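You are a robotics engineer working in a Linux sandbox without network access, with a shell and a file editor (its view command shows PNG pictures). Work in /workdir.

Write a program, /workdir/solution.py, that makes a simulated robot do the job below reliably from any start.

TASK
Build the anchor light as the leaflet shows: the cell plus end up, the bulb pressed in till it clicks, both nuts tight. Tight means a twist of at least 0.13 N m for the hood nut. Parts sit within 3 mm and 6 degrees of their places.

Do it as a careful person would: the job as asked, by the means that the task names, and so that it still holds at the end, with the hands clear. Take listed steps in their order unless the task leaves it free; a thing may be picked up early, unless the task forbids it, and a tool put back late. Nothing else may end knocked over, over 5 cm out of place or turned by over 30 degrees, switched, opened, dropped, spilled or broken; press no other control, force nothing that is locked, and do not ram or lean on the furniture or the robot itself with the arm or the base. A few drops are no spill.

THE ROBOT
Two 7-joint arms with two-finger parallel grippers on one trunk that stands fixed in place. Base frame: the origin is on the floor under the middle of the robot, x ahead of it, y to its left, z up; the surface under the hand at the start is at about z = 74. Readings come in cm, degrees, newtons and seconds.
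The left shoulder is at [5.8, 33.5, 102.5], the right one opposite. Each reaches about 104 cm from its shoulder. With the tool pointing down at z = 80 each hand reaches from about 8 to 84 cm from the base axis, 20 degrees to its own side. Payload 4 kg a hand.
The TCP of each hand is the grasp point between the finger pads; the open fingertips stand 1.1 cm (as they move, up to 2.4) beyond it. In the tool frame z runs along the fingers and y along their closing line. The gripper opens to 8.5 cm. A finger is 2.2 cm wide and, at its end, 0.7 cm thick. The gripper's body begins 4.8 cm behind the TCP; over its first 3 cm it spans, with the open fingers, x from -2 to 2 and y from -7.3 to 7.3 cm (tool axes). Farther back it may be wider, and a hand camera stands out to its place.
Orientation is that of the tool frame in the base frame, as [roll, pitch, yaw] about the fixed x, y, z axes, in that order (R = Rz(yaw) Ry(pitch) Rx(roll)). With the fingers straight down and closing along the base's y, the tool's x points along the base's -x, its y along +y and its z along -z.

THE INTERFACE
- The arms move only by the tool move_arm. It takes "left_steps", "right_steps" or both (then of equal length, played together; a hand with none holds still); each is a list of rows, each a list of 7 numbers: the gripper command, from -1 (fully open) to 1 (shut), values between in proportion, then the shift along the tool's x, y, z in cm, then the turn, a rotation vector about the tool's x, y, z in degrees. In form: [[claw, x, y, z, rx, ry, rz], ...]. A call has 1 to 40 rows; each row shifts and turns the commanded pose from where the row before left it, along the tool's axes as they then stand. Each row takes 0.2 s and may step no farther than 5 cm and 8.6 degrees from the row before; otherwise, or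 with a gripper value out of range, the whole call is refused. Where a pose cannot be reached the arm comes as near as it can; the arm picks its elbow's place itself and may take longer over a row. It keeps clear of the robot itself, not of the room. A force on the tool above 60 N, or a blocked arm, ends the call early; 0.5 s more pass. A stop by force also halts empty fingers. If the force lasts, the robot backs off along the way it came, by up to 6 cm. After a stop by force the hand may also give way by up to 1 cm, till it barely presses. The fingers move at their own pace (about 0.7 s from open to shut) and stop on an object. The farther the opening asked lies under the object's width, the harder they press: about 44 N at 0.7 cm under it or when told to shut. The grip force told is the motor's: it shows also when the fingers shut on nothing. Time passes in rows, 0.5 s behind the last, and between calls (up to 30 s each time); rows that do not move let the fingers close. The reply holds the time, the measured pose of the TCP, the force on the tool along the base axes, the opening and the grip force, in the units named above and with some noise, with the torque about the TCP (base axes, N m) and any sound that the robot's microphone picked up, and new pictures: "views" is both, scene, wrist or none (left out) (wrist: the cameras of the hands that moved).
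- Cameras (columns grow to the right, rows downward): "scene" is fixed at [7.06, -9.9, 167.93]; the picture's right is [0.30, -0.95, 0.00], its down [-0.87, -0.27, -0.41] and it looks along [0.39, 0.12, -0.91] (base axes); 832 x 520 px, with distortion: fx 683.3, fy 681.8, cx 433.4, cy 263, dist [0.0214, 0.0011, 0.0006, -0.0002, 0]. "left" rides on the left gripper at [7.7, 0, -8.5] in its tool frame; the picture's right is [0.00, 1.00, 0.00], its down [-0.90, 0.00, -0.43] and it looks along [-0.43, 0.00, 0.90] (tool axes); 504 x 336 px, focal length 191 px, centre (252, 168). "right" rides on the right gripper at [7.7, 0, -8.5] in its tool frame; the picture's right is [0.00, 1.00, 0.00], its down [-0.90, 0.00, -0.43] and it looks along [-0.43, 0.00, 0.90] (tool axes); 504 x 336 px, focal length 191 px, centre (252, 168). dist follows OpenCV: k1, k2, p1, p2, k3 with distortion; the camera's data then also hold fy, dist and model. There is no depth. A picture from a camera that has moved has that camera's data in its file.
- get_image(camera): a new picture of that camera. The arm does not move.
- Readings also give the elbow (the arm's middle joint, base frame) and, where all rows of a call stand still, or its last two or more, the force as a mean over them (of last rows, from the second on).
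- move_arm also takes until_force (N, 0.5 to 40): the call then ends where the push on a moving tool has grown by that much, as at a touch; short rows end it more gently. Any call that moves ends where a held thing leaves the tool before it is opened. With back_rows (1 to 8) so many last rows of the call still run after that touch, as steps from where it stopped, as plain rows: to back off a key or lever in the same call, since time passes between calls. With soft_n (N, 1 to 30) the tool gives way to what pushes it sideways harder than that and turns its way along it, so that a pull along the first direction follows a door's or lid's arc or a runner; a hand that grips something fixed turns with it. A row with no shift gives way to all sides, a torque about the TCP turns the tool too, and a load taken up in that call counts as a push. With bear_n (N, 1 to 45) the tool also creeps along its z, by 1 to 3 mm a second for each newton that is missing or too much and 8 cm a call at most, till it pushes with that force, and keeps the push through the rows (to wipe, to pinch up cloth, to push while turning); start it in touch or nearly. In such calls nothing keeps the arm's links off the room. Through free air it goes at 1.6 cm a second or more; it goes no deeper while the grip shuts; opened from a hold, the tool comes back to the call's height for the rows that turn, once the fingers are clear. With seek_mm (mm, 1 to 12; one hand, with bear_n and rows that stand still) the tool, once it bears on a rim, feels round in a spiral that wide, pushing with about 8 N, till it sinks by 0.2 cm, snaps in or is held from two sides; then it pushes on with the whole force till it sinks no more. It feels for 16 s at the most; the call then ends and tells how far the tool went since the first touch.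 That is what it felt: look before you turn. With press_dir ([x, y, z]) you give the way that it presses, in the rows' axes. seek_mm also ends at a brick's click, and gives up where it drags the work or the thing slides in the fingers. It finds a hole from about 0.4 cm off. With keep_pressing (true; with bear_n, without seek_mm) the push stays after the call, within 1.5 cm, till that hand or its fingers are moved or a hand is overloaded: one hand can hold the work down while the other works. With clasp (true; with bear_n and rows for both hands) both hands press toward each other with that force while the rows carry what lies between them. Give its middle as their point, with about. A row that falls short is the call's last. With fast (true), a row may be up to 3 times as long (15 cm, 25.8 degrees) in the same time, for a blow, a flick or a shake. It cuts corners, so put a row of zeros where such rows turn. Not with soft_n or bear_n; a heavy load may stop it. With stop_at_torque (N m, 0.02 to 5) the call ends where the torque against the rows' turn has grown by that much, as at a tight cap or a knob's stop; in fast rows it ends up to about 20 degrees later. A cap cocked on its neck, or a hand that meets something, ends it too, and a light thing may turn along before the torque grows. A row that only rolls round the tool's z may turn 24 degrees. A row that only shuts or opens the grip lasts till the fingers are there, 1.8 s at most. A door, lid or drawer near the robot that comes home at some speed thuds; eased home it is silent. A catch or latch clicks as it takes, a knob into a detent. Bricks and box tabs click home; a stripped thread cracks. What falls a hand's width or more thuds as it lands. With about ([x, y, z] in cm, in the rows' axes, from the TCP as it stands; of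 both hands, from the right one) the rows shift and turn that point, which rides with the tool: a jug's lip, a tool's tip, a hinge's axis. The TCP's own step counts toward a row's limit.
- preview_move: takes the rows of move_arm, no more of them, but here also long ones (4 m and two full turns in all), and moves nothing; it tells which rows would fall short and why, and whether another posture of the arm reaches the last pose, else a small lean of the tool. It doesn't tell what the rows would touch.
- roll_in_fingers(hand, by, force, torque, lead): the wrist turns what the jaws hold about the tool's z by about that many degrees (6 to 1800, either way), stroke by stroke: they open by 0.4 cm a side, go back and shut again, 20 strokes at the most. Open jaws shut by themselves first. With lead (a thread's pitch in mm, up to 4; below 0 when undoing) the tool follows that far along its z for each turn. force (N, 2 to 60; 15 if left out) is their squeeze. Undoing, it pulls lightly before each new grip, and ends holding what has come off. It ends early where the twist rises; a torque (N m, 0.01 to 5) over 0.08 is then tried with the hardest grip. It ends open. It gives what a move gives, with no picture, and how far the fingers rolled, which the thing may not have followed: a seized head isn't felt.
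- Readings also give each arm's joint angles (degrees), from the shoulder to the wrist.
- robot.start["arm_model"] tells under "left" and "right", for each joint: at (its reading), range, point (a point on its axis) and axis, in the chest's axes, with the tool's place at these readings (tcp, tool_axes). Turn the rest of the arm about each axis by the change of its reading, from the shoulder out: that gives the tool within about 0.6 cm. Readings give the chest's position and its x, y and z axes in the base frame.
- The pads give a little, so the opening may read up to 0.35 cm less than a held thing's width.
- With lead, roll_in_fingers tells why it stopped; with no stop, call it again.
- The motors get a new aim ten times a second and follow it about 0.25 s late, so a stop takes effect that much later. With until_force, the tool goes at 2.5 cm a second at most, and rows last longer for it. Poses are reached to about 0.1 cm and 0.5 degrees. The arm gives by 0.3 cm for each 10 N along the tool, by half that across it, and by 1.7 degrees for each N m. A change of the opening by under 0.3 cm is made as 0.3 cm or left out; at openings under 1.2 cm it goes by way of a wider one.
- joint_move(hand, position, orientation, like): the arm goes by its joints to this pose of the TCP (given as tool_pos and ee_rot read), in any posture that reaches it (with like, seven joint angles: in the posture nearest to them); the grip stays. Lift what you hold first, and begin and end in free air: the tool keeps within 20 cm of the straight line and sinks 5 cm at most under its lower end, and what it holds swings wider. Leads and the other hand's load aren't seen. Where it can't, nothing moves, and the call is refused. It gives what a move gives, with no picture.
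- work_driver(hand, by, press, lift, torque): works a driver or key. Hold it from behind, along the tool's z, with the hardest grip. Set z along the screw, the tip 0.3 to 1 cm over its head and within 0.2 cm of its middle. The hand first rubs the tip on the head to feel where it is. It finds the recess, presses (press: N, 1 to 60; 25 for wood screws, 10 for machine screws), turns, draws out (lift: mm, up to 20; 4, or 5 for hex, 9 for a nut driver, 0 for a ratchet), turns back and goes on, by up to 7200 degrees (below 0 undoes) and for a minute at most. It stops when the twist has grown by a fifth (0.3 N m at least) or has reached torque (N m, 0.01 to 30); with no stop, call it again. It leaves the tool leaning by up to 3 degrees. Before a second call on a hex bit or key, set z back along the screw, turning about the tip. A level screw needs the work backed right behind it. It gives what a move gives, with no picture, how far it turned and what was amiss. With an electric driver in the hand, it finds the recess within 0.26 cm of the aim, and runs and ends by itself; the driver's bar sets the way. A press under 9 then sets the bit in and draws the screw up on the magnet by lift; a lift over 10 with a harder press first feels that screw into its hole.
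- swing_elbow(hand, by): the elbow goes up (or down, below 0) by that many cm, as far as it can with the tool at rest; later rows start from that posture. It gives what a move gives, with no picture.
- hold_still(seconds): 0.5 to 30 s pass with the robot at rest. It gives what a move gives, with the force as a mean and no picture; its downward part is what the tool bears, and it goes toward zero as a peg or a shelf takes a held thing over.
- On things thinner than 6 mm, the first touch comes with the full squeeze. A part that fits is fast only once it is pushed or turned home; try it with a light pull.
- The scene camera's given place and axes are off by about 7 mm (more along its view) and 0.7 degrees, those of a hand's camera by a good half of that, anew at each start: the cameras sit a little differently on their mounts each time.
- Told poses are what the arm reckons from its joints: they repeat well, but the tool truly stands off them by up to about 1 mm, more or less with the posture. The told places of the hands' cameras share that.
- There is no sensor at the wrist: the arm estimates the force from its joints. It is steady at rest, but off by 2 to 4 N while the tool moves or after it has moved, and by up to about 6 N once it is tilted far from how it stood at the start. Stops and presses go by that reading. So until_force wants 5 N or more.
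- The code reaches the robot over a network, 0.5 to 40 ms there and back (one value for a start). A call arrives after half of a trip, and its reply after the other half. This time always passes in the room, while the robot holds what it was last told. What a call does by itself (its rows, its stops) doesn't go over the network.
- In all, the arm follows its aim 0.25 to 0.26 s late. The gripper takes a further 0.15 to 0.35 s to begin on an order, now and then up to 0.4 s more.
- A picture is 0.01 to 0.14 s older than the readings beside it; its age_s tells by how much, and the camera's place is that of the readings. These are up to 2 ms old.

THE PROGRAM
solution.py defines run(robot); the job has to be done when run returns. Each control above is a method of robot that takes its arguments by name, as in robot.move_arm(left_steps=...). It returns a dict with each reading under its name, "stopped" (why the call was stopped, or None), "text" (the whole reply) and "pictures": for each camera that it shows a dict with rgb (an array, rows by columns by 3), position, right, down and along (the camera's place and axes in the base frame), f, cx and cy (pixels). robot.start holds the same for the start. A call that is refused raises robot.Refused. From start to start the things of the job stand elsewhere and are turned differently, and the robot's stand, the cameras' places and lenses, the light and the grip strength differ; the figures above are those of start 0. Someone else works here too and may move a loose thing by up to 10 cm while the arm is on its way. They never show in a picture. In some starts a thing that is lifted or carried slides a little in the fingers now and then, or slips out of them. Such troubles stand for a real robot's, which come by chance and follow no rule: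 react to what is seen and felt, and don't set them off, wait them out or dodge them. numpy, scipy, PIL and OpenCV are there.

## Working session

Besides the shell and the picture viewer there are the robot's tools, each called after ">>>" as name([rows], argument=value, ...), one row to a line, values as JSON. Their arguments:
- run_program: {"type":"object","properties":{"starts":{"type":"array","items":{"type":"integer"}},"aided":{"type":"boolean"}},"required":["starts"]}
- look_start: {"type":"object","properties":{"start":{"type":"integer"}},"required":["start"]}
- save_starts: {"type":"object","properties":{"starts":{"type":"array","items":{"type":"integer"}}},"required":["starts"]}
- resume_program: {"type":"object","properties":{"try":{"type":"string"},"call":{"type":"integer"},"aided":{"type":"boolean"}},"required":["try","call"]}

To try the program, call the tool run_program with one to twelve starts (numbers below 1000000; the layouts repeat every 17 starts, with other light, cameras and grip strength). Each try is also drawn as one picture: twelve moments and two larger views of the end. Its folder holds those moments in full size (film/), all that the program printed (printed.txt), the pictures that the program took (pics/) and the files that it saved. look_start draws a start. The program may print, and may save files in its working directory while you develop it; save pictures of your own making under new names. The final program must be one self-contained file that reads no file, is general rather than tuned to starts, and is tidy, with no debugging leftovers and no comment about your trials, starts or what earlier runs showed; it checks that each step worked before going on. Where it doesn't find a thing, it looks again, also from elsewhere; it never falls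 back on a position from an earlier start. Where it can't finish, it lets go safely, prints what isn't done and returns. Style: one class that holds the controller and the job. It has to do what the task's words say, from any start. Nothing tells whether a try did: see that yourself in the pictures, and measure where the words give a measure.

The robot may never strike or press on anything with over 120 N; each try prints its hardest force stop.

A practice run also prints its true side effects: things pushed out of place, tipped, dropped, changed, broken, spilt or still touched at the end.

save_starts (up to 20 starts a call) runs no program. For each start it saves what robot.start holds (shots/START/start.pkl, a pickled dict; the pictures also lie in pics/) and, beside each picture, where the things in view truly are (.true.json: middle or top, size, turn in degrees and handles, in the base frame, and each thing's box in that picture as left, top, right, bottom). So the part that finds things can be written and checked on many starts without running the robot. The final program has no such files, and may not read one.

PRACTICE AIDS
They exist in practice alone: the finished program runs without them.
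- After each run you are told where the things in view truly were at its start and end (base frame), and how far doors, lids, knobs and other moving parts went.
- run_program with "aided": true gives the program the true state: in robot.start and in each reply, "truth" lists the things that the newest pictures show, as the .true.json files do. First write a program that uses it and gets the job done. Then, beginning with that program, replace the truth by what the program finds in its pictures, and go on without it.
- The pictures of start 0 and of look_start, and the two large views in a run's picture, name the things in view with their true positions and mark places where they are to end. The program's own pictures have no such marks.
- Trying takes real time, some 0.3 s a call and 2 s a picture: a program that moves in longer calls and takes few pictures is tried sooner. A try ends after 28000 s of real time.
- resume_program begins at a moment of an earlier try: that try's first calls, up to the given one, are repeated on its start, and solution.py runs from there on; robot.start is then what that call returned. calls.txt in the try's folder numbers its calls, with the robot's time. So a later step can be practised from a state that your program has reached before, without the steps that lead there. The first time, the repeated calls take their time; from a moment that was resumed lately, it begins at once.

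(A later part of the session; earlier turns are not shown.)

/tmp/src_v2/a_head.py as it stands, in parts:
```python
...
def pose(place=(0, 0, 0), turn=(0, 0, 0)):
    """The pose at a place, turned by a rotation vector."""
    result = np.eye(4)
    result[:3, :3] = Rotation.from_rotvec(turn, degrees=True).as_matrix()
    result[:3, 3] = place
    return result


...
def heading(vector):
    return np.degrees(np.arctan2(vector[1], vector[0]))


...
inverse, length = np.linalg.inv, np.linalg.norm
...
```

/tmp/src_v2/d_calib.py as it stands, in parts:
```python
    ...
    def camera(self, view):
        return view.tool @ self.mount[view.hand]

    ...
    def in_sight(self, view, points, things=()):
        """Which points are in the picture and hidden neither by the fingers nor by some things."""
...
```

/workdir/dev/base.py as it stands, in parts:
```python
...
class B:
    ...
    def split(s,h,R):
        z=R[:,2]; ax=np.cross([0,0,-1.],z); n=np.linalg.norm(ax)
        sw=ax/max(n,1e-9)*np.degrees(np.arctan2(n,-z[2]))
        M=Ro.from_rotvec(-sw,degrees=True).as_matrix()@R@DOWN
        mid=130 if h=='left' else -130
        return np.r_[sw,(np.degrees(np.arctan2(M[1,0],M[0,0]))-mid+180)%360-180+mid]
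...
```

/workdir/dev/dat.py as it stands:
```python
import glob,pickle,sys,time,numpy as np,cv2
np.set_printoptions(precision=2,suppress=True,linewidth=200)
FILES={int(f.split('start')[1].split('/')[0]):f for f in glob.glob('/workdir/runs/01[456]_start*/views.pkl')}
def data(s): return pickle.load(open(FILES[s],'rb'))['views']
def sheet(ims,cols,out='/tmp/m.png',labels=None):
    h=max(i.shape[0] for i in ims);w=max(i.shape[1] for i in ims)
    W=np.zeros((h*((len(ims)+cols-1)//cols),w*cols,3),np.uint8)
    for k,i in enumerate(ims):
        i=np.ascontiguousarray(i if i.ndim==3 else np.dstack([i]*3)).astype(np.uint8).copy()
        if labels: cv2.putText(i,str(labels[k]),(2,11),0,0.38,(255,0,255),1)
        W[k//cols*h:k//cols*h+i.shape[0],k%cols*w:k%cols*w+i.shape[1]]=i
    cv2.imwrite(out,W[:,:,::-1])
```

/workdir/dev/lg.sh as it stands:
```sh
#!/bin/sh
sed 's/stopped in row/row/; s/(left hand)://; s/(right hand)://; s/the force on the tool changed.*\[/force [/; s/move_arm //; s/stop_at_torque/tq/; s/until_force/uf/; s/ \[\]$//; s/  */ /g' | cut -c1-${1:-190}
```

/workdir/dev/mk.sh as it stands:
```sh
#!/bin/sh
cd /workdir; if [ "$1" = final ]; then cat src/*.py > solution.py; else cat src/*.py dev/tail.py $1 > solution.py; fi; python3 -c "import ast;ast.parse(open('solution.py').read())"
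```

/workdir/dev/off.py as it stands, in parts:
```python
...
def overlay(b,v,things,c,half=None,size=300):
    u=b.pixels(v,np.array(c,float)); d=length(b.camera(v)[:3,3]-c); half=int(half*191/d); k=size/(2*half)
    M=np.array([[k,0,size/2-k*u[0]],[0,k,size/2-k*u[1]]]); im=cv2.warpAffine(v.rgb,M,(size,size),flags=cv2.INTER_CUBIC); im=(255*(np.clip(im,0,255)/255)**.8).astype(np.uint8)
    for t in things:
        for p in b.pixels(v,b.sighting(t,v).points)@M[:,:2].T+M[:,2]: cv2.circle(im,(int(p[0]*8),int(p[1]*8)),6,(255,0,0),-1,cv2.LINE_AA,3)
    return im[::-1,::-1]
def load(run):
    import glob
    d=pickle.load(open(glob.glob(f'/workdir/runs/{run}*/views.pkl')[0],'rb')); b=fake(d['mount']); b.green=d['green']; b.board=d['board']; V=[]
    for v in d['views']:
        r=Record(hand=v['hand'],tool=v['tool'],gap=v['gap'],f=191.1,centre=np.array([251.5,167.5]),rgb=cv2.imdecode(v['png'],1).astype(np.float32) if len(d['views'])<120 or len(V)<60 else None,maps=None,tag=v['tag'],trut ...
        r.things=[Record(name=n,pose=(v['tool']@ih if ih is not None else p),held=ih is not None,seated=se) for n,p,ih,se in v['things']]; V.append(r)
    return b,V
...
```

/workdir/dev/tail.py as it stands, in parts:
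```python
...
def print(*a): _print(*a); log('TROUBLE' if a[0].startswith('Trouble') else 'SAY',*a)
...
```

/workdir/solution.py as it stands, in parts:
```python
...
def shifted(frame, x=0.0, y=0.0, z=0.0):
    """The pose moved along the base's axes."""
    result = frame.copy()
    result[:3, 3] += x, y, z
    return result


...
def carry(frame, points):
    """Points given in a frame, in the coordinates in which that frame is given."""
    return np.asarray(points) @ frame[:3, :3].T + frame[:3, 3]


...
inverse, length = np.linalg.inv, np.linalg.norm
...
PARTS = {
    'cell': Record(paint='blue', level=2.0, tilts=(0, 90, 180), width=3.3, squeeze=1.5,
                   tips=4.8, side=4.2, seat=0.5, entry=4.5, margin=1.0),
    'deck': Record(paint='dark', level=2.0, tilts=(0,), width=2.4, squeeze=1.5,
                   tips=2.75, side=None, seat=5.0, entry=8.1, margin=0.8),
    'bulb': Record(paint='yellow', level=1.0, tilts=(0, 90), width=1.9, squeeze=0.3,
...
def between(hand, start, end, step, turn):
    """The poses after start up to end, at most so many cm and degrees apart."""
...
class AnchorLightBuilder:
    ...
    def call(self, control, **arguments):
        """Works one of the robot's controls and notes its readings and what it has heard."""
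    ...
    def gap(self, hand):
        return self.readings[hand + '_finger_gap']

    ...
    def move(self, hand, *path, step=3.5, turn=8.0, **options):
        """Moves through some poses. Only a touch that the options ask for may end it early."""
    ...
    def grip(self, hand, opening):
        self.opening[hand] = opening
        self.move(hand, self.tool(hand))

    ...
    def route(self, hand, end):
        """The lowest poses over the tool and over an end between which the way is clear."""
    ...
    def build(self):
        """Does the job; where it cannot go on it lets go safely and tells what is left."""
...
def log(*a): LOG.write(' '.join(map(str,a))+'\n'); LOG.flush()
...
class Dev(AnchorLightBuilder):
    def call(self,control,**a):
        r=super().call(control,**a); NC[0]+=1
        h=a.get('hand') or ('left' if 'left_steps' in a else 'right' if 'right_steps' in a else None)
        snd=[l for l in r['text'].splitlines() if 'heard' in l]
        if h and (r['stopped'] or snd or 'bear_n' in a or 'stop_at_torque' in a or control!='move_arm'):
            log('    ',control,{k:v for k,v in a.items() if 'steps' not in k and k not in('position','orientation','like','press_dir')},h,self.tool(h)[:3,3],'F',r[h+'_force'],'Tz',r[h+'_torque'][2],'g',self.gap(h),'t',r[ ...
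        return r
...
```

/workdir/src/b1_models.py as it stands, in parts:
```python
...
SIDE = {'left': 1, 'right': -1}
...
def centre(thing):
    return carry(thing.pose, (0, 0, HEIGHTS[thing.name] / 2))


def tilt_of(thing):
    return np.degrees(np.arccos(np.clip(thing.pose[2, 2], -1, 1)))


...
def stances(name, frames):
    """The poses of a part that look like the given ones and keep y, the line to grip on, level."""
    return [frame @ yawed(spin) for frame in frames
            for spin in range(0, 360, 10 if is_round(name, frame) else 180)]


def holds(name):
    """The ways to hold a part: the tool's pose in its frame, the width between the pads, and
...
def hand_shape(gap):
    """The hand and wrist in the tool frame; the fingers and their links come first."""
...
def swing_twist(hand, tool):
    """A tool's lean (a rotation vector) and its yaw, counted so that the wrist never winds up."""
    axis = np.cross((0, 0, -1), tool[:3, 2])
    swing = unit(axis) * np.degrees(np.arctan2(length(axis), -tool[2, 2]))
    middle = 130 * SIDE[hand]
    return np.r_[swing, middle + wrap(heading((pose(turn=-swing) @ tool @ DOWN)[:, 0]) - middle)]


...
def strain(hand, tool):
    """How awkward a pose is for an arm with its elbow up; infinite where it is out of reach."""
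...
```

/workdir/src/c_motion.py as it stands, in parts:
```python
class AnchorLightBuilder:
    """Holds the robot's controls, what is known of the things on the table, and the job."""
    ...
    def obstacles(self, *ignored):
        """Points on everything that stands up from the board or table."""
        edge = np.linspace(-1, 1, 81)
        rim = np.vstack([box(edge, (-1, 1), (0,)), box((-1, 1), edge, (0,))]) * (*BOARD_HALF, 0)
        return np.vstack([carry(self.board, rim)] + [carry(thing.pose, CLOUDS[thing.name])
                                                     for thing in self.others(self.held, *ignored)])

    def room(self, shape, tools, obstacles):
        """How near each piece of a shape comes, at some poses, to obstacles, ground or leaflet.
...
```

```bash
cd /workdir && cat > dev/drop.py <<'E'


class Dropper(Dev):
    def seat(self,part,end):
        if not hasattr(self,'rng'): self.rng=np.random.default_rng(int(abs(self.green['left'].sum()*1000)))
        if not getattr(part,'dropped',False):
            part.dropped=True
            if self.rng.random()<0.4:
                share=min(1,self.rng.uniform(0.4,1.2))
                up,over=self.route(part.hand,shifted(end.pose,z=PARTS[part.name].entry+1.5)@inverse(part.in_hand))
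                way=between(part.hand,up,over,1,4); at=way[max(0,int(round(share*len(way)))-1)]
                self.move(part.hand,up,at); self.grip(part.hand,self.gap(part.hand)+1.0); self.call('hold_still',seconds=2)
                r=self.robot.get_image(camera='scene'); r2=self.robot.get_image(camera=part.hand)
                T={str(t['centre']):t for t in (r.get('truth') or [])+(r2.get('truth') or []) if t['name'].endswith(part.name)}
                log('DROP',part.name,f'share {share:.2f}','at',carry(inverse(self.board),at[:3,3]),'->',[(carry(inverse(self.board),t['centre']).round(1).tolist(),t['tilt']) for t in T.values()])
                raise RuntimeError('dropped '+part.name)
        super().seat(part,end)
def run(robot):
    b=Dropper(robot)
    try: b.build()
    finally:
        log('END',b.readings['time'],NC)
        pickle.dump(dict(views=VIEWS,mount=b.mount,green=b.green,board=b.board),open('views.pkl','wb'))
E
cp solution.py /tmp/last_logging.py; dev/mk.sh dev/drop.py
```

```text
(no output)
```

>>> run_program(starts=[121,34,35,37,39,40,41,42,43,44,45,46], aided=true)

```text
start 121: the program ran to its end; ended at 342 s after 243 calls; force stops 0; side effects: none; picture: runs/040_start121/film.png
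truly, at the start (base frame, cm): blue cell middle [27.1, 0.5, 75.6], turned 90.0 degrees; lamp deck middle [32.6, -18.4, 76.9], turned -95.0 degrees; ribbed lens middle [57.0, -40.7, 77.1], turned 157.0 degrees; lamp hood middle [41.4, -41.7, 75.8], turned 50.0 degrees; yellow bulb middle [48.1, 12.8, 75.8], turned -173.0 degrees; hood nut middle [51.3, -21.8, 75.9], turned 178.0 degrees; hood nut middle [47.0, -18.9, 75.9], turned -151.0 degrees; anchor light base middle [46.5, -10.0, 82.4], turned -90.0 degrees; anchor light leaflet middle [74.5, -8.8, 87.3], turned -88.0 degrees; anchor light kit board middle [46.5, -10.0, 74.8], turned -90.0 degrees
truly, at the end (base frame, cm): blue cell middle [46.5, -8.9, 82.2], turned -90.0 degrees; lamp deck middle [32.6, -18.4, 76.9], turned -95.0 degrees; ribbed lens middle [57.0, -40.7, 77.1], turned 157.0 degrees; lamp hood middle [41.4, -41.7, 75.8], turned 50.0 degrees; yellow bulb middle [48.0, 12.9, 75.8], turned 173.0 degrees; hood nut middle [51.3, -21.8, 75.9], turned 178.0 degrees; hood nut middle [47.0, -18.9, 75.9], turned -151.0 degrees
Trouble: dropped cell.
Stopping: the cell is not to be found. Not done: putting in the cell, putting in the deck, putting in the bulb, putting in the lens, putting in the hood, putting in the nut, putting in the nut, tightening the nuts.

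start 34: the program ran to its end; ended at 370 s after 247 calls; force stops 0; side effects: none; picture: runs/040_start34/film.png
truly, at the start (base frame, cm): blue cell middle [34.6, 10.0, 77.9], turned 121.0 degrees; lamp deck middle [57.6, 7.5, 76.9], turned -1.0 degrees; ribbed lens middle [55.2, -22.7, 78.0], turned 166.0 degrees; lamp hood middle [57.1, -4.0, 76.7], turned 96.0 degrees; yellow bulb middle [36.9, 21.8, 74.9], turned 138.0 degrees; hood nut middle [35.2, -19.8, 75.9], turned -117.0 degrees; hood nut middle [60.2, -15.8, 75.9], turned 149.0 degrees; anchor light base middle [46.5, -5.0, 82.4], turned -90.0 degrees; anchor light kit board middle [46.5, -5.0, 74.8], turned -90.0 degrees; anchor light leaflet middle [76.0, -5.0, 87.3], turned -90.0 degrees
truly, at the end (base frame, cm): blue cell middle [46.5, -5.0, 78.4], turned 141.0 degrees; lamp deck middle [51.6, 0.5, 77.2], turned -52.0 degrees; ribbed lens middle [55.2, -22.7, 78.0], turned 166.0 degrees; lamp hood middle [57.1, -4.0, 76.7], turned 96.0 degrees; yellow bulb middle [36.9, 21.8, 74.9], turned 138.0 degrees; hood nut middle [35.2, -19.8, 75.9], turned -117.0 degrees; hood nut middle [60.2, -15.8, 75.9], turned 149.0 degrees
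Trouble: dropped deck.
Stopping: the deck is not to be found. Not done: putting in the deck, putting in the bulb, putting in the lens, putting in the hood, putting in the nut, putting in the nut, tightening the nuts.

start 35: the program ran to its end; ended at 396 s after 276 calls; force stops 0; side effects: none; picture: runs/040_start35/film.png
truly, at the start (base frame, cm): blue cell middle [37.3, -1.0, 77.9], turned -167.0 degrees; lamp deck middle [48.0, 13.0, 76.9], turned -158.0 degrees; ribbed lens middle [38.2, -17.6, 78.0], turned -53.0 degrees; lamp hood middle [43.3, -29.2, 75.8], turned -21.0 degrees; yellow bulb middle [47.9, 21.1, 75.8], turned -46.0 degrees; hood nut middle [65.5, -4.8, 75.9], turned 56.0 degrees; hood nut middle [61.6, 6.2, 75.9], turned 60.0 degrees; anchor light base middle [51.5, 0.0, 82.4], turned -90.0 degrees; anchor light kit board middle [51.5, 0.0, 74.8], turned -90.0 degrees; anchor light leaflet middle [79.5, 0.9, 87.3], turned -94.0 degrees
truly, at the end (base frame, cm): blue cell middle [51.4, 0.0, 78.4], turned -147.0 degrees; lamp deck middle [49.5, 7.8, 77.2], turned 163.0 degrees; ribbed lens middle [38.2, -17.6, 78.0], turned -53.0 degrees; lamp hood middle [43.3, -29.2, 75.8], turned -21.0 degrees; yellow bulb middle [47.8, 21.0, 75.9], turned -135.0 degrees; hood nut middle [65.5, -4.8, 75.9], turned 56.0 degrees; hood nut middle [61.6, 6.2, 75.9], turned 60.0 degrees
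Trouble: dropped deck.
Stopping: the deck is not to be found. Not done: putting in the deck, putting in the bulb, putting in the lens, putting in the hood, putting in the nut, putting in the nut, tightening the nuts.

start 37: the program ran to its end; ended at 559 s after 279 calls; force stops 0; side effects: none; picture: runs/040_start37/film.png
truly, at the start (base frame, cm): blue cell middle [30.9, 14.1, 77.9], turned 142.0 degrees; lamp deck middle [44.1, 17.8, 76.9], turned 50.0 degrees; ribbed lens middle [37.7, -19.3, 78.0], turned -168.0 degrees; lamp hood middle [30.2, 2.2, 76.7], turned -156.0 degrees; yellow bulb middle [28.0, 21.7, 75.8], turned 119.0 degrees; hood nut middle [56.0, -17.6, 75.9], turned 55.0 degrees; hood nut middle [31.4, -30.6, 75.0], turned -84.0 degrees; anchor light base middle [41.5, 0.0, 82.4], turned -90.0 degrees; anchor light kit board middle [41.5, 0.0, 74.8], turned -90.0 degrees; anchor light leaflet middle [69.4, -5.2, 87.3], turned -89.0 degrees
truly, at the end (base frame, cm): lamp deck middle [41.5, 0.0, 81.9], turned 90.0 degrees; ribbed lens middle [41.5, 0.0, 85.2], turned -158.0 degrees; lamp hood middle [41.5, -0.1, 89.6], turned -90.0 degrees; yellow bulb middle [41.5, 0.0, 84.5], turned 47.0 degrees; hood nut middle [58.0, -18.1, 75.0], turned 93.0 degrees; hood nut middle [31.4, -30.6, 75.0], turned -84.0 degrees
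Trouble: the right arm stopped: stopped in row 6 (right hand): the held thing left the tool; the commanded pose is now the measured one.
Trouble: no hand can get at the nut.
Trouble: no hand can get at the nut.
Trouble: no hand can get at the nut.
Trouble: no hand can get at the nut.
Stopping: the nut could not be put in place. Not done: putting in the nut, putting in the nut, tightening the nuts.

start 39: the program ran to its end; ended at 359 s after 182 calls; force stops 0; side effects: none; picture: runs/040_start39/film.png
truly, at the start (base frame, cm): blue cell middle [33.8, 15.3, 77.9], turned -174.0 degrees; lamp deck middle [30.2, 25.6, 76.6], turned 98.0 degrees; ribbed lens middle [37.0, -5.4, 78.0], turned 71.0 degrees; lamp hood middle [50.3, -8.6, 76.7], turned 103.0 degrees; yellow bulb middle [44.5, 32.4, 74.9], turned -61.0 degrees; hood nut middle [54.7, 11.8, 75.9], turned 15.0 degrees; hood nut middle [52.9, 2.9, 75.9], turned 119.0 degrees; anchor light base middle [46.5, 5.0, 82.4], turned -90.0 degrees; anchor light kit board middle [46.5, 5.0, 74.8], turned -90.0 degrees; anchor light leaflet middle [74.2, 11.2, 87.3], turned -86.0 degrees
truly, at the end (base frame, cm): blue cell middle [34.5, -1.1, 76.6], turned 100.0 degrees; lamp deck middle [30.2, 25.6, 76.6], turned 98.0 degrees; ribbed lens middle [36.8, -6.2, 78.0], turned 73.0 degrees; lamp hood middle [50.3, -8.6, 76.7], turned 103.0 degrees; yellow bulb middle [44.5, 32.4, 74.9], turned -61.0 degrees; hood nut middle [54.7, 11.8, 75.9], turned 15.0 degrees; hood nut middle [52.9, 2.9, 75.9], turned 119.0 degrees
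Trouble: dropped cell.
Trouble: no hand can get at the cell.
Trouble: no hand can get at the cell.
Trouble: no hand can get at the cell.
Trouble: no hand can get at the cell.
Stopping: the cell could not be put in place. Not done: putting in the cell, putting in the deck, putting in the bulb, putting in the lens, putting in the hood, putting in the nut, putting in the nut, tightening the nuts.

start 40: the program ran to its end; ended at 1040 s after 508 calls; force stops 0; side effects: none; picture: runs/040_start40/film.png
truly, at the start (base frame, cm): blue cell middle [52.7, 9.9, 77.9], turned -174.0 degrees; lamp deck middle [65.4, 8.9, 76.9], turned -79.0 degrees; ribbed lens middle [51.2, -35.9, 77.1], turned 24.0 degrees; lamp hood middle [38.3, -3.7, 76.7], turned -66.0 degrees; yellow bulb middle [39.8, 15.2, 75.8], turned -109.0 degrees; hood nut middle [57.8, -8.6, 75.9], turned 31.0 degrees; hood nut middle [56.1, -15.3, 75.9], turned 75.0 degrees; anchor light base middle [51.5, -5.0, 82.4], turned -90.0 degrees; anchor light kit board middle [51.5, -5.0, 74.8], turned -90.0 degrees; anchor light leaflet middle [81.0, -5.0, 87.3], turned -90.0 degrees
truly, at the end (base frame, cm): lamp deck middle [51.5, -4.9, 81.9], turned -90.0 degrees; ribbed lens middle [51.5, -4.9, 85.2], turned 54.0 degrees; lamp hood middle [51.5, -4.9, 89.6], turned -91.0 degrees; yellow bulb middle [51.5, -4.9, 84.5], turned 18.0 degrees; hood nut middle [51.5, -0.8, 89.7], turned -144.0 degrees; hood nut middle [51.5, -9.0, 89.7], turned 141.0 degrees
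Trouble: dropped bulb.
Trouble: the bulb does not go into its place.
The anchor light is built.

start 41: the program ran to its end; ended at 373 s after 261 calls; force stops 0; side effects: none; picture: runs/040_start41/film.png
truly, at the start (base frame, cm): blue cell middle [27.8, 6.7, 77.9], turned 111.0 degrees; lamp deck middle [49.0, 20.0, 76.9], turned 104.0 degrees; ribbed lens middle [30.1, -9.3, 78.0], turned -102.0 degrees; lamp hood middle [51.0, -13.4, 76.7], turned 127.0 degrees; yellow bulb middle [35.5, 27.2, 75.8], turned 152.0 degrees; hood nut middle [53.9, -3.6, 75.9], turned -172.0 degrees; hood nut middle [41.1, -8.9, 75.9], turned 111.0 degrees; anchor light leaflet middle [69.4, 6.1, 87.3], turned -94.0 degrees; anchor light base middle [41.5, 5.0, 82.4], turned -90.0 degrees; anchor light kit board middle [41.5, 5.0, 74.8], turned -90.0 degrees
truly, at the end (base frame, cm): blue cell middle [41.5, 5.0, 78.4], turned 122.0 degrees; lamp deck middle [58.1, 7.0, 77.7], turned 165.0 degrees; ribbed lens middle [30.1, -9.3, 78.0], turned -102.0 degrees; lamp hood middle [51.0, -13.4, 76.7], turned 127.0 degrees; yellow bulb middle [35.5, 27.1, 75.8], turned -118.0 degrees; hood nut middle [53.9, -3.6, 75.9], turned -172.0 degrees; hood nut middle [41.1, -8.9, 75.9], turned 111.0 degrees
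Trouble: dropped deck.
Stopping: the deck is not to be found. Not done: putting in the deck, putting in the bulb, putting in the lens, putting in the hood, putting in the nut, putting in the nut, tightening the nuts.

start 42: the program ran to its end; ended at 360 s after 243 calls; force stops 0; side effects: none; picture: runs/040_start42/film.png
truly, at the start (base frame, cm): blue cell middle [35.6, 10.2, 77.9], turned -112.0 degrees; lamp deck middle [45.9, 14.5, 76.9], turned -175.0 degrees; ribbed lens middle [35.8, 1.4, 78.0], turned -105.0 degrees; lamp hood middle [54.9, -12.7, 76.7], turned -151.0 degrees; yellow bulb middle [47.7, 27.3, 74.9], turned 53.0 degrees; hood nut middle [42.5, -31.8, 75.0], turned -167.0 degrees; hood nut middle [41.5, -23.2, 75.9], turned -38.0 degrees; anchor light base middle [46.5, 0.0, 82.4], turned -90.0 degrees; anchor light kit board middle [46.5, 0.0, 74.8], turned -90.0 degrees; anchor light leaflet middle [73.8, 0.6, 87.3], turned -93.0 degrees
truly, at the end (base frame, cm): blue cell middle [46.5, 0.1, 78.4], turned -132.0 degrees; lamp deck middle [46.4, 5.3, 88.5], turned 149.0 degrees; ribbed lens middle [35.8, 1.4, 78.0], turned -105.0 degrees; lamp hood middle [54.9, -12.7, 76.7], turned -151.0 degrees; yellow bulb middle [47.7, 27.3, 74.9], turned 53.0 degrees; hood nut middle [42.5, -31.8, 75.0], turned -167.0 degrees; hood nut middle [41.5, -23.2, 75.9], turned -38.0 degrees
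Trouble: dropped deck.
Stopping: the deck is not to be found. Not done: putting in the deck, putting in the bulb, putting in the lens, putting in the hood, putting in the nut, putting in the nut, tightening the nuts.

start 43: the program ran to its end; ended at 310 s after 216 calls; force stops 0; side effects: none; picture: runs/040_start43/film.png
truly, at the start (base frame, cm): blue cell middle [40.9, 18.5, 77.9], turned -179.0 degrees; lamp deck middle [64.1, 21.9, 76.9], turned 167.0 degrees; ribbed lens middle [43.8, -10.9, 78.0], turned 91.0 degrees; lamp hood middle [64.1, 7.5, 76.7], turned 39.0 degrees; yellow bulb middle [55.5, 28.1, 75.8], turned -62.0 degrees; hood nut middle [47.6, -27.8, 75.0], turned 25.0 degrees; hood nut middle [65.5, -3.1, 75.9], turned 136.0 degrees; anchor light base middle [51.5, 5.0, 82.4], turned -90.0 degrees; anchor light kit board middle [51.5, 5.0, 74.8], turned -90.0 degrees
truly, at the end (base frame, cm): blue cell middle [47.7, 9.3, 78.4], turned 158.0 degrees; lamp deck middle [64.1, 21.9, 76.9], turned 167.0 degrees; ribbed lens middle [43.8, -10.9, 78.0], turned 91.0 degrees; lamp hood middle [64.1, 7.5, 76.7], turned 39.0 degrees; yellow bulb middle [55.4, 28.0, 75.8], turned -156.0 degrees; hood nut middle [47.6, -27.8, 75.0], turned 25.0 degrees; hood nut middle [65.5, -3.1, 75.9], turned 136.0 degrees
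Trouble: dropped cell.
Stopping: the cell is not to be found. Not done: putting in the cell, putting in the deck, putting in the bulb, putting in the lens, putting in the hood, putting in the nut, putting in the nut, tightening the nuts.

start 44: the program ran to its end; ended at 935 s after 517 calls; force stops 0; side effects: riding lens was dropped, not set down; riding cell was dropped, not set down; picture: runs/040_start44/film.png
truly, at the start (base frame, cm): blue cell middle [41.1, 5.0, 77.9], turned -16.0 degrees; lamp deck middle [33.0, 10.1, 76.9], turned 106.0 degrees; ribbed lens middle [55.1, -15.4, 78.0], turned -78.0 degrees; lamp hood middle [41.7, -37.8, 75.8], turned 153.0 degrees; yellow bulb middle [43.6, 15.1, 75.8], turned -105.0 degrees; hood nut middle [57.7, -28.8, 75.9], turned 117.0 degrees; hood nut middle [61.0, 0.9, 75.9], turned -160.0 degrees; anchor light base middle [46.5, -5.0, 82.4], turned -90.0 degrees; anchor light kit board middle [46.5, -5.0, 74.8], turned -90.0 degrees; anchor light leaflet middle [75.5, -9.4, 87.3], turned -89.0 degrees
truly, at the end (base frame, cm): lamp deck middle [46.6, -5.0, 81.9], turned 90.0 degrees; ribbed lens middle [63.6, -9.8, 76.8], turned 2.0 degrees; lamp hood middle [41.7, -37.8, 75.8], turned 153.0 degrees; yellow bulb middle [46.6, -5.0, 84.5], turned -180.0 degrees; hood nut middle [57.7, -28.8, 75.9], turned 117.0 degrees; hood nut middle [61.0, 0.9, 75.9], turned -160.0 degrees
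Trouble: dropped cell.
Trouble: the left arm stopped: stopped in row 6 (left hand): the held thing left the tool; the commanded pose is now the measured one.
Trouble: dropped bulb.
Trouble: dropped lens.
Trouble: no hand can get at the lens.
Trouble: no hand can get at the lens.
Trouble: no hand can get at the lens.
Trouble: the right arm stopped: stopped in row 6 (right hand): the held thing left the tool; the commanded pose is now the measured one.
Trouble: no hand can get at the lens.
Stopping: the lens could not be put in place. Not done: putting in the lens, putting in the hood, putting in the nut, putting in the nut, tightening the nuts.

start 45: the program ran to its end; ended at 676 s after 422 calls; force stops 0; side effects: riding hood was dropped, not set down; riding deck was dropped, not set down; picture: runs/040_start45/film.png
truly, at the start (base frame, cm): blue cell middle [21.6, 21.1, 75.6], turned -88.0 degrees; lamp deck middle [52.2, 21.0, 76.9], turned 161.0 degrees; ribbed lens middle [28.1, 12.7, 78.0], turned -89.0 degrees; lamp hood middle [53.5, -7.4, 76.7], turned -47.0 degrees; yellow bulb middle [39.0, 28.2, 75.8], turned 103.0 degrees; hood nut middle [38.9, -6.4, 75.9], turned 13.0 degrees; hood nut middle [28.1, 1.4, 75.9], turned 35.0 degrees; anchor light base middle [41.5, 10.0, 82.4], turned -90.0 degrees; anchor light kit board middle [41.5, 10.0, 74.8], turned -90.0 degrees; anchor light leaflet middle [71.0, 10.0, 87.3], turned -90.0 degrees
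truly, at the end (base frame, cm): lamp deck middle [41.4, 10.1, 81.9], turned 90.0 degrees; ribbed lens middle [41.5, 10.2, 85.2], turned -89.0 degrees; lamp hood middle [49.1, 3.6, 77.0], turned -144.0 degrees; yellow bulb middle [41.4, 10.1, 84.5], turned 178.0 degrees; hood nut middle [38.9, -6.4, 75.9], turned 13.0 degrees; hood nut middle [28.1, 1.4, 75.9], turned 35.0 degrees
Trouble: the left arm stopped: stopped in row 5 (left hand): the held thing left the tool; the commanded pose is now the measured one.
Trouble: dropped deck.
Trouble: dropped hood.
Stopping: the hood is not to be found. Not done: putting in the hood, putting in the nut, putting in the nut, tightening the nuts.

start 46: the program ran to its end; ended at 350 s after 243 calls; force stops 0; side effects: none; picture: runs/040_start46/film.png
truly, at the start (base frame, cm): blue cell middle [35.8, 21.3, 77.9], turned 16.0 degrees; lamp deck middle [48.5, 19.0, 76.9], turned 57.0 degrees; ribbed lens middle [49.1, -4.7, 78.0], turned -89.0 degrees; lamp hood middle [32.2, 6.6, 76.7], turned -85.0 degrees; yellow bulb middle [31.3, 32.7, 74.9], turned 135.0 degrees; hood nut middle [53.6, 1.7, 75.9], turned -156.0 degrees; hood nut middle [33.8, -22.4, 75.0], turned 82.0 degrees; anchor light base middle [41.5, 5.0, 82.4], turned -90.0 degrees; anchor light kit board middle [41.5, 5.0, 74.8], turned -90.0 degrees; anchor light leaflet middle [69.2, 5.9, 87.3], turned -89.0 degrees
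truly, at the end (base frame, cm): blue cell middle [41.5, 4.9, 78.4], turned -14.0 degrees; lamp deck middle [41.5, 4.9, 90.1], turned 87.0 degrees; ribbed lens middle [49.1, -4.7, 78.0], turned -89.0 degrees; lamp hood middle [32.2, 6.6, 76.7], turned -85.0 degrees; yellow bulb middle [31.3, 32.7, 74.9], turned 135.0 degrees; hood nut middle [53.6, 1.7, 75.9], turned -156.0 degrees; hood nut middle [33.8, -22.4, 75.0], turned 82.0 degrees
Trouble: dropped deck.
Stopping: the deck is not to be found. Not done: putting in the deck, putting in the bulb, putting in the lens, putting in the hood, putting in the nut, putting in the nut, tightening the nuts.
```

```bash
cd /workdir; grep -H "DROP" runs/040_*/log.txt | sed 's/runs\/040_//; s/\/log.txt//' | cut -c1-170; cat > /tmp/d1.py <<'E'
exec(open('/workdir/dev/off.py').read())
import glob
ims=[];labels=[]
for d in sorted(glob.glob('/workdir/runs/040_*')):
    run=os.path.basename(d); b,V=load(run); txt=open(d+'/printed.txt').read()
    if 'Stopping' not in txt: continue
    name=txt.split('Stopping: the ')[1].split()[0]
    import pickle as pk
    raw=pk.load(open(d+'/views.pkl','rb'))['views']
    best=[]
    for v,r in list(zip(V,raw))[-12:]:
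        for t in v.truth:
            if t['name'].endswith(name) and (name!='nut' or t['centre'][0]>50):
                v.rgb=cv2.imdecode(r['png'],1).astype(np.float32)
                if b.in_sight(v,np.array([t['centre']]))[0]: best.append((length(b.camera(v)[:3,3]-t['centre']),v,t))
    best.sort(key=lambda x:x[0])
    for _,v,t in best[:1]+best[2:3]:
        ims.append(overlay(b,v,[],np.array(t['centre']),9,250)); labels.append(f"{run[9:]} {name} tilt {t['tilt']} z {t['centre'][2]}")
sheet(ims,6,'/tmp/d1.png',labels)
E
python3 /tmp/d1.py
```

```text
start121:DROP cell share 1.00 at [ 0.04 -0.08 25.06] -> [([0.0, 1.1, 7.3], 28)]
start34:DROP deck share 0.57 at [ 4.75  5.54 23.02] -> [([4.9, 5.6, 2.3], 6)]
start35:DROP deck share 0.41 at [-2.02  7.62 23.1 ] -> [([-2.0, 7.8, 2.3], 6)]
start39:DROP cell share 1.00 at [ 0.    0.01 25.03] -> [([-12.0, -6.1, 1.7], 90)]
start40:DROP bulb share 0.85 at [-3.12  2.81 19.82] -> [([-4.5, 3.0, 1.3], 106)]
start41:DROP deck share 0.93 at [ 0.49  0.86 22.97] -> [([16.6, 1.8, 2.8], 36)]
start42:DROP deck share 0.61 at [-0.3   5.23 23.06] -> [([-0.2, 5.2, 13.6], 63)]
start43:DROP cell share 0.68 at [-3.64  4.47 25.07] -> [([-3.9, 4.2, 3.5], 7)]
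start44:DROP cell share 0.88 at [-0.48  0.76 25.04] -> [([12.1, 0.2, 1.6], 90)]
start44:DROP bulb share 0.75 at [-1.88  5.37 21.85] -> [([-9.3, 17.2, 0.9], 90)]
start44:DROP lens share 0.60 at [ 3.65 -4.49 24.48] -> [([16.3, -6.5, 2.4], 79)]
start45:DROP deck share 0.51 at [ 5.29  5.58 23.17] -> [([5.5, 5.9, 2.3], 6)]
start45:DROP hood share 0.85 at [ 1.59 -2.24 22.63] -> [([7.6, -6.3, 2.1], 130)]
start46:DROP deck share 1.00 at [ 0.04 -0.02 23.05] -> [([-0.0, -0.1, 15.2], 0)]
```

View /tmp/d1.png

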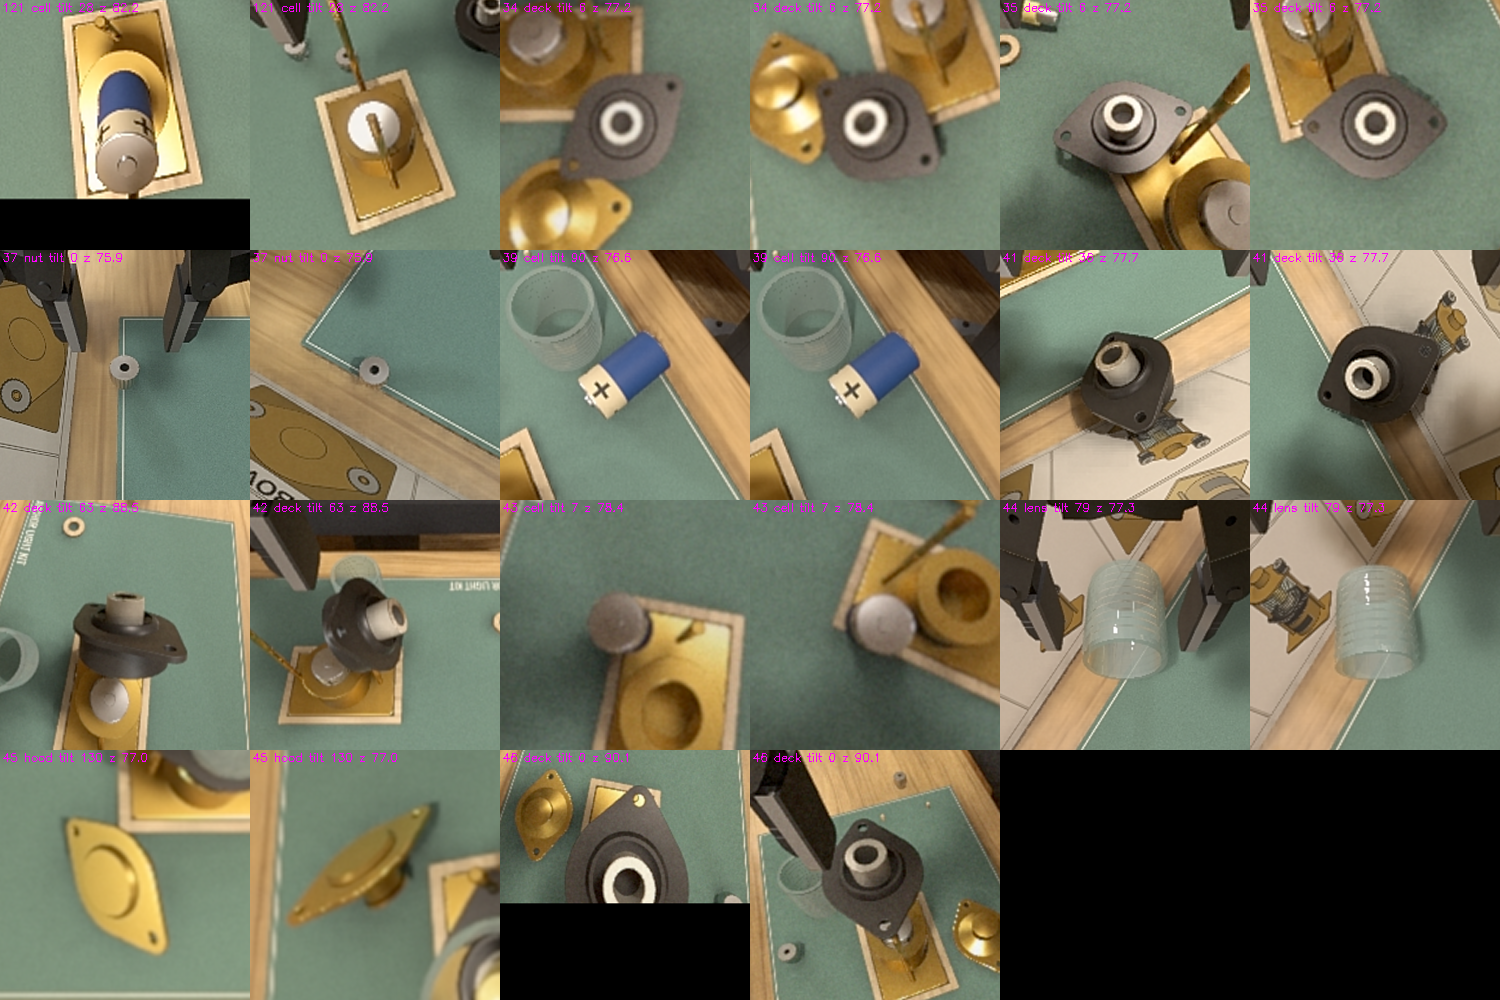

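```bash
cd /workdir && for s in 37 39 44 40; do echo == $s; grep -n -E "search|TROUBLE|PLAN|DROP|unreach|settle" runs/040_start$s/log.txt | tail -22 | dev/lg.sh 150 | cut -d: -f2- | awk '!seen[substr($0,1,28)]++' | tail -12; done; grep -B8 -A5 "row 8 (left hand): the held" runs/024_start45/log.txt | dev/lg.sh 150 | head -16; cat dev/evalplan.py
```

```text
== 37
 search hood r13 v36 0.72 [30.22 2.18 76.69] tilt 0 err [ 0.02 -0.02 -0.01] tilt 0/0 yaw -0.4 1.4s
PLAN hood right seats=True [30.22 2.19 79.53] lean 0 yaw -146 cost 0.1 open 5.1 -> [41.55 -0.04 92.5 ] lean 0 yaw -80 cost 0.5 open 4.1 8.9s t=353.
 settle hood v37 0.76 [30.19 2.18 76.68] err [-0.01 -0.02 -0.02] tilt 0/0 yaw -0.5
 search nut r13 v41 0.69 [ 56. -17.62 75.92] tilt 0 err [-0. -0.02 0.02] tilt 0/0 0.8s
PLAN nut right seats=True [ 56. -17.62 78.16] lean 0 yaw -90 cost 0.7 open 4.2 -> [41.52 -4.11 92.61] lean 0 yaw -45 cost 2.8 open 3.2 1.6s t=388.2
 settle nut v42 0.60 [ 56. -17.59 75.9 ] err [0. 0.01 0. ] tilt 0/0
TROUBLE Trouble: the right arm stopped: row 6 the held thing left the tool; the commanded pose is now the measured one.
 search nut r13 v44 0.71 [ 57.95 -18.16 75.05] tilt 90 err [-0.05 -0.06 0.05] tilt 90/90 1.0s
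TROUBLE Trouble: no hand can get at the nut.
 search nut r13 v46 0.69 [ 57.97 -18.16 75.03] tilt 90 err [-0.03 -0.06 0.03] tilt 90/90 1.1s
 search nut r13 v48 0.65 [ 57.99 -18.18 75.04] tilt 90 err [-0.01 -0.08 0.04] tilt 90/90 1.1s
 search nut r13 v50 0.68 [ 57.98 -18.17 75.03] tilt 90 err [-0.02 -0.07 0.03] tilt 90/90 1.6s
== 39
 settle cell v13 0.67 [33.82 15.33 77.88] err [ 0.02 0.03 -0.02] tilt 0/0
DROP cell share 1.00 at [ 0. 0.01 25.03] -> [([-12.0, -6.1, 1.7], 90)]
TROUBLE Trouble: dropped cell.
 search cell r13 v15 0.24 [33.56 16.87 76.51] tilt 90 err [-0.94 17.97 -0.09] tilt 90/90 1.6s
 search cell r13 v17 0.23 [33.53 17.07 76.52] tilt 90 err [-0.97 18.17 -0.08] tilt 90/90 2.0s
 search cell r48 v27 0.70 [34.44 -1.13 76.56] tilt 90 err [-0.06 -0.03 -0.04] tilt 90/90 1.4s
 search bulb r48 v27 0.54 [44.59 32.55 74.95] tilt 90 err [0.09 0.15 0.05] tilt 90/90 1.2s
 search cell r13 v29 0.71 [34.41 -1.16 76.54] tilt 90 err [-0.09 -0.06 -0.06] tilt 90/90 1.8s
TROUBLE Trouble: no hand can get at the cell.
 search cell r13 v31 0.73 [34.44 -1.15 76.55] tilt 90 err [-0.06 -0.05 -0.05] tilt 90/90 0.9s
 search cell r13 v33 0.72 [34.41 -1.16 76.55] tilt 90 err [-0.09 -0.06 -0.05] tilt 90/90 0.9s
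 search cell r13 v35 0.72 [34.43 -1.16 76.54] tilt 90 err [-0.07 -0.06 -0.06] tilt 90/90 0.9s
== 44
DROP lens share 0.60 at [ 3.65 -4.49 24.48] -> [([16.3, -6.5, 2.4], 79)]
TROUBLE Trouble: dropped lens.
 search lens r13 v77 0.66 [ 62.81 -11.53 77.56] tilt 82 err [-0.09 -0.03 0.26] tilt 82/79 1.4s
 search lens r13 v79 0.68 [ 62.86 -11.54 77.41] tilt 80 err [-0.04 -0.04 0.11] tilt 80/79 1.2s
TROUBLE Trouble: no hand can get at the lens.
 search lens r13 v81 0.66 [ 62.84 -11.54 77.43] tilt 80 err [-0.06 -0.04 0.13] tilt 80/79 1.3s
 search lens r13 v83 0.66 [ 62.85 -11.54 77.42] tilt 80 err [-0.05 -0.04 0.12] tilt 80/79 1.2s
 search lens r13 v85 0.67 [ 62.85 -11.56 77.42] tilt 80 err [-0.05 -0.06 0.12] tilt 80/79 1.1s
PLAN lens right seats=False [61.55 -9.72 78.96] lean 12 yaw -58 cost 7.8 open 6.0 -> [48.75 11.27 78.78] lean 0 yaw -150 cost 1.3 open 6.7 49.2s t
 settle lens v86 0.65 [ 62.91 -11.56 77.3 ] err [ 0.01 -0.06 -0. ] tilt 79/79
TROUBLE Trouble: the right arm stopped: row 6 the held thing left the tool; the commanded pose is now the measured one.
 search lens r13 v88 0.69 [63.68 -9.78 76.73] tilt 90 err [ 0.08 0.02 -0.07] tilt 90/90 1.5s
== 40
 settle lens v55 0.76 [ 51.22 -35.9 77.09] err [ 0.02 0. -0.01] tilt 1/0
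 search hood r13 v59 0.72 [38.34 -3.69 76.63] tilt 0 err [ 0.04 0.01 -0.07] tilt 0/0 yaw -0.5 1.4s
PLAN hood right seats=True [38.33 -3.68 79.47] lean 0 yaw -117 cost 0.1 open 5.1 -> [51.44 -4.91 92.39] lean 0 yaw -140 cost 0.9 open 4.1 9.8s t=5
 settle hood v60 0.70 [38.32 -3.67 76.63] err [ 0.02 0.03 -0.07] tilt 0/0 yaw -0.3
 search nut r13 v64 0.80 [ 56.08 -15.3 75.91] tilt 0 err [-0.02 0. 0.01] tilt 0/0 1.1s
PLAN nut right seats=True [ 56.08 -15.3 78.15] lean 0 yaw -110 cost 0.6 open 4.2 -> [51.5 -9.09 92.51] lean 0 yaw -45 cost 3.5 open 3.2 3.2s t=589
 settle nut v65 0.62 [ 56.13 -15.26 75.89] err [ 0.03 0.04 -0.01] tilt 0/0
 search nut r13 v69 0.78 [57.79 -8.56 75.91] tilt 0 err [-0.01 0.04 0.01] tilt 0/0 1.3s
PLAN nut right seats=False [58.71 -9.08 78.19] lean 20 yaw -210 cost 2.3 open 4.2 -> [ 55.11 -19.45 78.19] lean 20 yaw -30 cost 1.1 open 3.2 15.7s
 settle nut v70 0.41 [57.77 -8.52 75.9 ] err [-0.03 0.08 0. ] tilt 0/0
 search nut r13 v73 0.82 [ 56.01 -20.01 75.9 ] tilt 0 err [ 0.01 -0.01 -0. ] tilt 0/0 1.7s
 settle nut v74 0.68 [ 56.03 -19.96 75.89] err [ 0.03 0.04 -0.01] tilt 0/0
 confirm hood v47 0.68 err [-0.09 0.08 0.03] tilt 0/0 yaw 0.2
 confirm hood v47 0.51 err [-0.09 0.08 0.03] tilt 0/0 yaw 0.2
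 search nut r13 v49 0.78 [38.9 -6.4 75.96] tilt 0 err [-0. 0. 0.06] tilt 0/0 1.2s
PLAN nut left seats=True [38.9 -6.4 78.21] lean 0 yaw 120 cost 0.2 open 4.2 -> [41.51 14.18 92.57] lean 0 yaw 135 cost 2.0 open 3.2 1.6s t=475.6
 settle nut v50 0.61 [38.94 -6.35 75.95] err [0.04 0.05 0.05] tilt 0/0
 lower -0.01 [0.03 0.01]
 gap 1.96 28.7 Tz 0.04 yaw 120
 gap 1.96 28.4 Tz -0.12 yaw 120
 {} left [40.23 3.97 99.15] F [2.4, -1.8, -1.3] Tz 0.04 g 0.79 t 490.1 | row 8 the held thing left the tool; the commanded p ['heard: thud']
TROUBLE Trouble: the left arm stopped: row 8 the held thing left the tool; the commanded pose is now the measured one.
 search nut r13 v52 0.66 [33.73 6.94 75.93] tilt 90 err [0.03 0.04 0.03] tilt 90/90 1.5s
 search nut r13 v54 0.69 [33.73 6.85 75.96] tilt 90 err [ 0.03 -0.05 0.06] tilt 90/90 1.0s
PLAN nut right seats=False [32.25 7.66 77.58] lean 45 yaw -29 cost 2.2 open 4.2 -> [40.16 24.16 77.6 ] lean 45 yaw -150 cost 2.7 open 3.2 13.9s t=543.
 settle nut v55 0.36 [33.56 6.99 75.95] err [-0.14 0.09 0.05] tilt 90/90
 lower 0.03 [0.02 0. ]
exec(open('/workdir/dev/off.py').read())
from multiprocessing import Pool
cv2.setNumThreads(1)
AnchorLightBuilder.reachable=lambda self,hand,*p: True
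def world(s):
    c=f'/tmp/world{s}.pkl'; b,V=setup(s); S=V[:10]
    if os.path.exists(c): parts=pickle.load(open(c,'rb'))
    b.light=[Record(name='base',pose=b.board@yawed(90))]; b.things=[Record(name='fixtures',pose=b.board),*b.light]
    if os.path.exists(c): b.things+=parts
    else:
        parts=[Record(name=n,pose=None) for n in ORDER]
        for p in sorted(parts,key=lambda p:-RADII[p.name]): b.discover(p,S)
        pickle.dump(parts,open(c,'wb'))
    return b,parts
def show(p):
    d=lambda o:f'{np.degrees(np.arccos(min(1,-o.tool[2,2]))):.0f}/{swing_twist(p.hand,o.tool)[3]:.0f}/c{o.cost:.0f}'
    return f'{p.hand[0]} {d(p.start)}{"n" if p.start.opening-W<1.5 else ""}>{d(p.end)}'
def play(b,parts):
    global W
    out=[]
    for p in parts:
        W=PARTS[p.name].width; o=[]
        for k in range(4):
            try: pl=b.plan(p)
            except RuntimeError: o.append('**NOPLAN**'); p.pose=b.seats(p,'left')[0]; break
            o.append(show(pl)); p.pose=pl.end.pose
            if pl.seats: break
        b.light.append(p); out.append(p.name+' '+' + '.join(o))
    return out
def one(s):
    b,parts=world(s); t0=time.time()
    return f'{s} '+' | '.join(play(b,parts))+f' {time.time()-t0:.0f}s'
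if __name__=='__main__':
    with Pool(2) as P:
        for r in P.imap(one,[int(a) for a in sys.argv[1:]] or sorted(FILES)): print(r,flush=True)
```

```bash
cd /workdir && cat > /tmp/p1.py <<'E'
exec(open('/workdir/dev/off.py').read())
AnchorLightBuilder.reachable=lambda self,hand,*p: True
def state(run,k=-1):
    b,V=load(run); v=[v for v in V if v.tag=='inspect'][k]; b.things=v.things; b.light=[t for t in v.things if t.seated]; b.parts=[t for t in v.things if t.name in PARTS]; return b,V
if __name__=='__main__':
  for run,name in(('040_start37','nut'),('040_start39','cell'),('040_start44','lens')):
    b,V=state(run); part=max([t for t in b.things if t.name==name],key=lambda t:centre(t)[0])
    print(run,carry(inverse(b.board),centre(part)),tilt_of(part),heading(part.pose[:,2]))
    out=[]
    for hand,hold in product(SIDE,holds(name)):
        for p in stances(name,[part.pose]):
            tool=p@hold.tool
            if tool[2,2]<-.3 and strain(hand,tool)<np.inf and strain(hand,shifted(tool,z=12))<np.inf:
                ob=b.obstacles(part); sh=hand_shape(round(hold.width+.5,1))
                r=[b.room([pc],[shifted(tool,z=z) for z in(0,1,2.5,4.5,7)],ob)[0] for pc in sh]
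                out.append((min(r),hand,hold.width,round(np.degrees(np.arccos(-tool[2,2]))),round(swing_twist(hand,tool)[3]),np.array(r)))
    for o in sorted(out,key=lambda o:-o[0])[:6]: print('  ',*o[1:])
E
python3 /tmp/p1.py; python3 - <<'E'
import json,glob
for s in range(17):
    T=sum([json.load(open(f'/workdir/shots/{s}/pics/000_{c}.true.json'))['things'] for c in('scene','left','right')],[])
    b=[t for t in T if t['name'].endswith('kit board')][0]; l=[t for t in T if 'leaflet' in t['name']]
    if l: l=l[0]; print(s,round(l['centre'][0]-b['centre'][0],1),round(l['centre'][1]-b['centre'][1],1),l['yaw'],l['size'],l['tilt'],end=' | ')
E
```

```text
040_start37 [ 16.52 -18.15   0.14] 90.00879921752966 3.9340733057248523
   left 2.0 35 184 [0.31 0.07 1.8  1.8  1.8  1.8  1.8  1.8 ]
   left 2.0 35 4 [0.07 0.31 1.8  1.8  1.8  1.8  1.8  1.8 ]
   right 2.0 35 -176 [0.31 0.07 1.8  1.8  1.8  1.8  1.8  1.8 ]
   right 2.0 35 4 [0.07 0.31 1.8  1.8  1.8  1.8  1.8  1.8 ]
   left 2.0 45 184 [ 0.15 -0.16  1.75  1.75  1.8   1.8   1.8   1.8 ]
   left 2.0 45 4 [-0.16  0.15  1.75  1.75  1.8   1.8  -0.04  1.8 ]
040_start39 [-12.14  -6.17   1.65] 89.9100623832948 9.86347238352435
   left 3.3 55 10 [ 1.01 -0.69  1.8   0.72  1.8   1.8  -0.57  1.8 ]
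   right 3.3 55 10 [ 1.01 -0.69  1.8   0.72  1.8   1.8  -0.57  1.8 ]
   left 3.3 45 10 [ 1.1  -0.71  1.8   0.35  1.8   1.8   1.8   1.8 ]
   right 3.3 45 10 [ 1.1  -0.71  1.8   0.35  1.8   1.8   1.8   1.8 ]
   left 3.3 35 10 [ 1.3  -0.71  1.8  -0.05  1.8   1.8   1.8   1.8 ]
   right 3.3 35 10 [ 1.3  -0.71  1.8  -0.05  1.8   1.8   1.8   1.8 ]
040_start44 [16.35 -6.56  2.4 ] 78.61408733559492 122.57945151628392
   right 5.5 12 -58 [0.22 1.65 0.51 1.8  1.8  1.8  1.8  1.8 ]
   right 5.5 12 -238 [1.65 0.22 1.8  0.51 1.8  1.8  0.85 1.8 ]
   right 5.5 44 -60 [-0.31  1.34  1.68  1.8   1.8   1.8   1.8   1.8 ]
   right 5.5 44 -240 [ 1.34 -0.31  1.8   1.68  1.8   1.8   1.8   1.8 ]
   right 5.5 59 -241 [ 1.31 -0.41  1.8   1.37  1.8   1.8   1.8   1.8 ]
   left 5.5 34 120 [ 1.48 -0.42  1.8   1.54  1.8   1.8   1.8   1.8 ]
0 29.5 0.0 -90.0 [42.0, 19.3, 26.5] 0 | 1 28.0 0.9 -94.0 [42.0, 19.3, 26.5] 0 | 2 28.0 1.2 -88.0 [42.0, 19.3, 26.5] 0 | 3 27.9 -5.2 -89.0 [42.0, 19.3, 26.5] 0 | 4 27.7 10.5 -93.0 [42.0, 19.3, 26.5] 0 | 5 27.7 6.2 -86.0 [42.0, 19.3, 26.5] 0 | 7 27.9 1.1 -94.0 [42.0, 19.3, 26.5] 0 | 8 27.3 0.6 -93.0 [42.0, 19.3, 26.5] 0 | 10 29.0 -4.4 -89.0 [42.0, 19.3, 26.5] 0 | 11 29.5 0.0 -90.0 [42.0, 19.3, 26.5] 0 | 12 27.7 0.9 -89.0 [42.0, 19.3, 26.5] 0 | 13 28.5 3.3 -89.0 [42.0, 19.3, 26.5] 0 | 14 29.5 0.0 -90.0 [42.0, 19.3, 26.5] 0 | 15 29.5 0.0 -90.0 [42.0, 19.3, 26.5] 0 | 
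```

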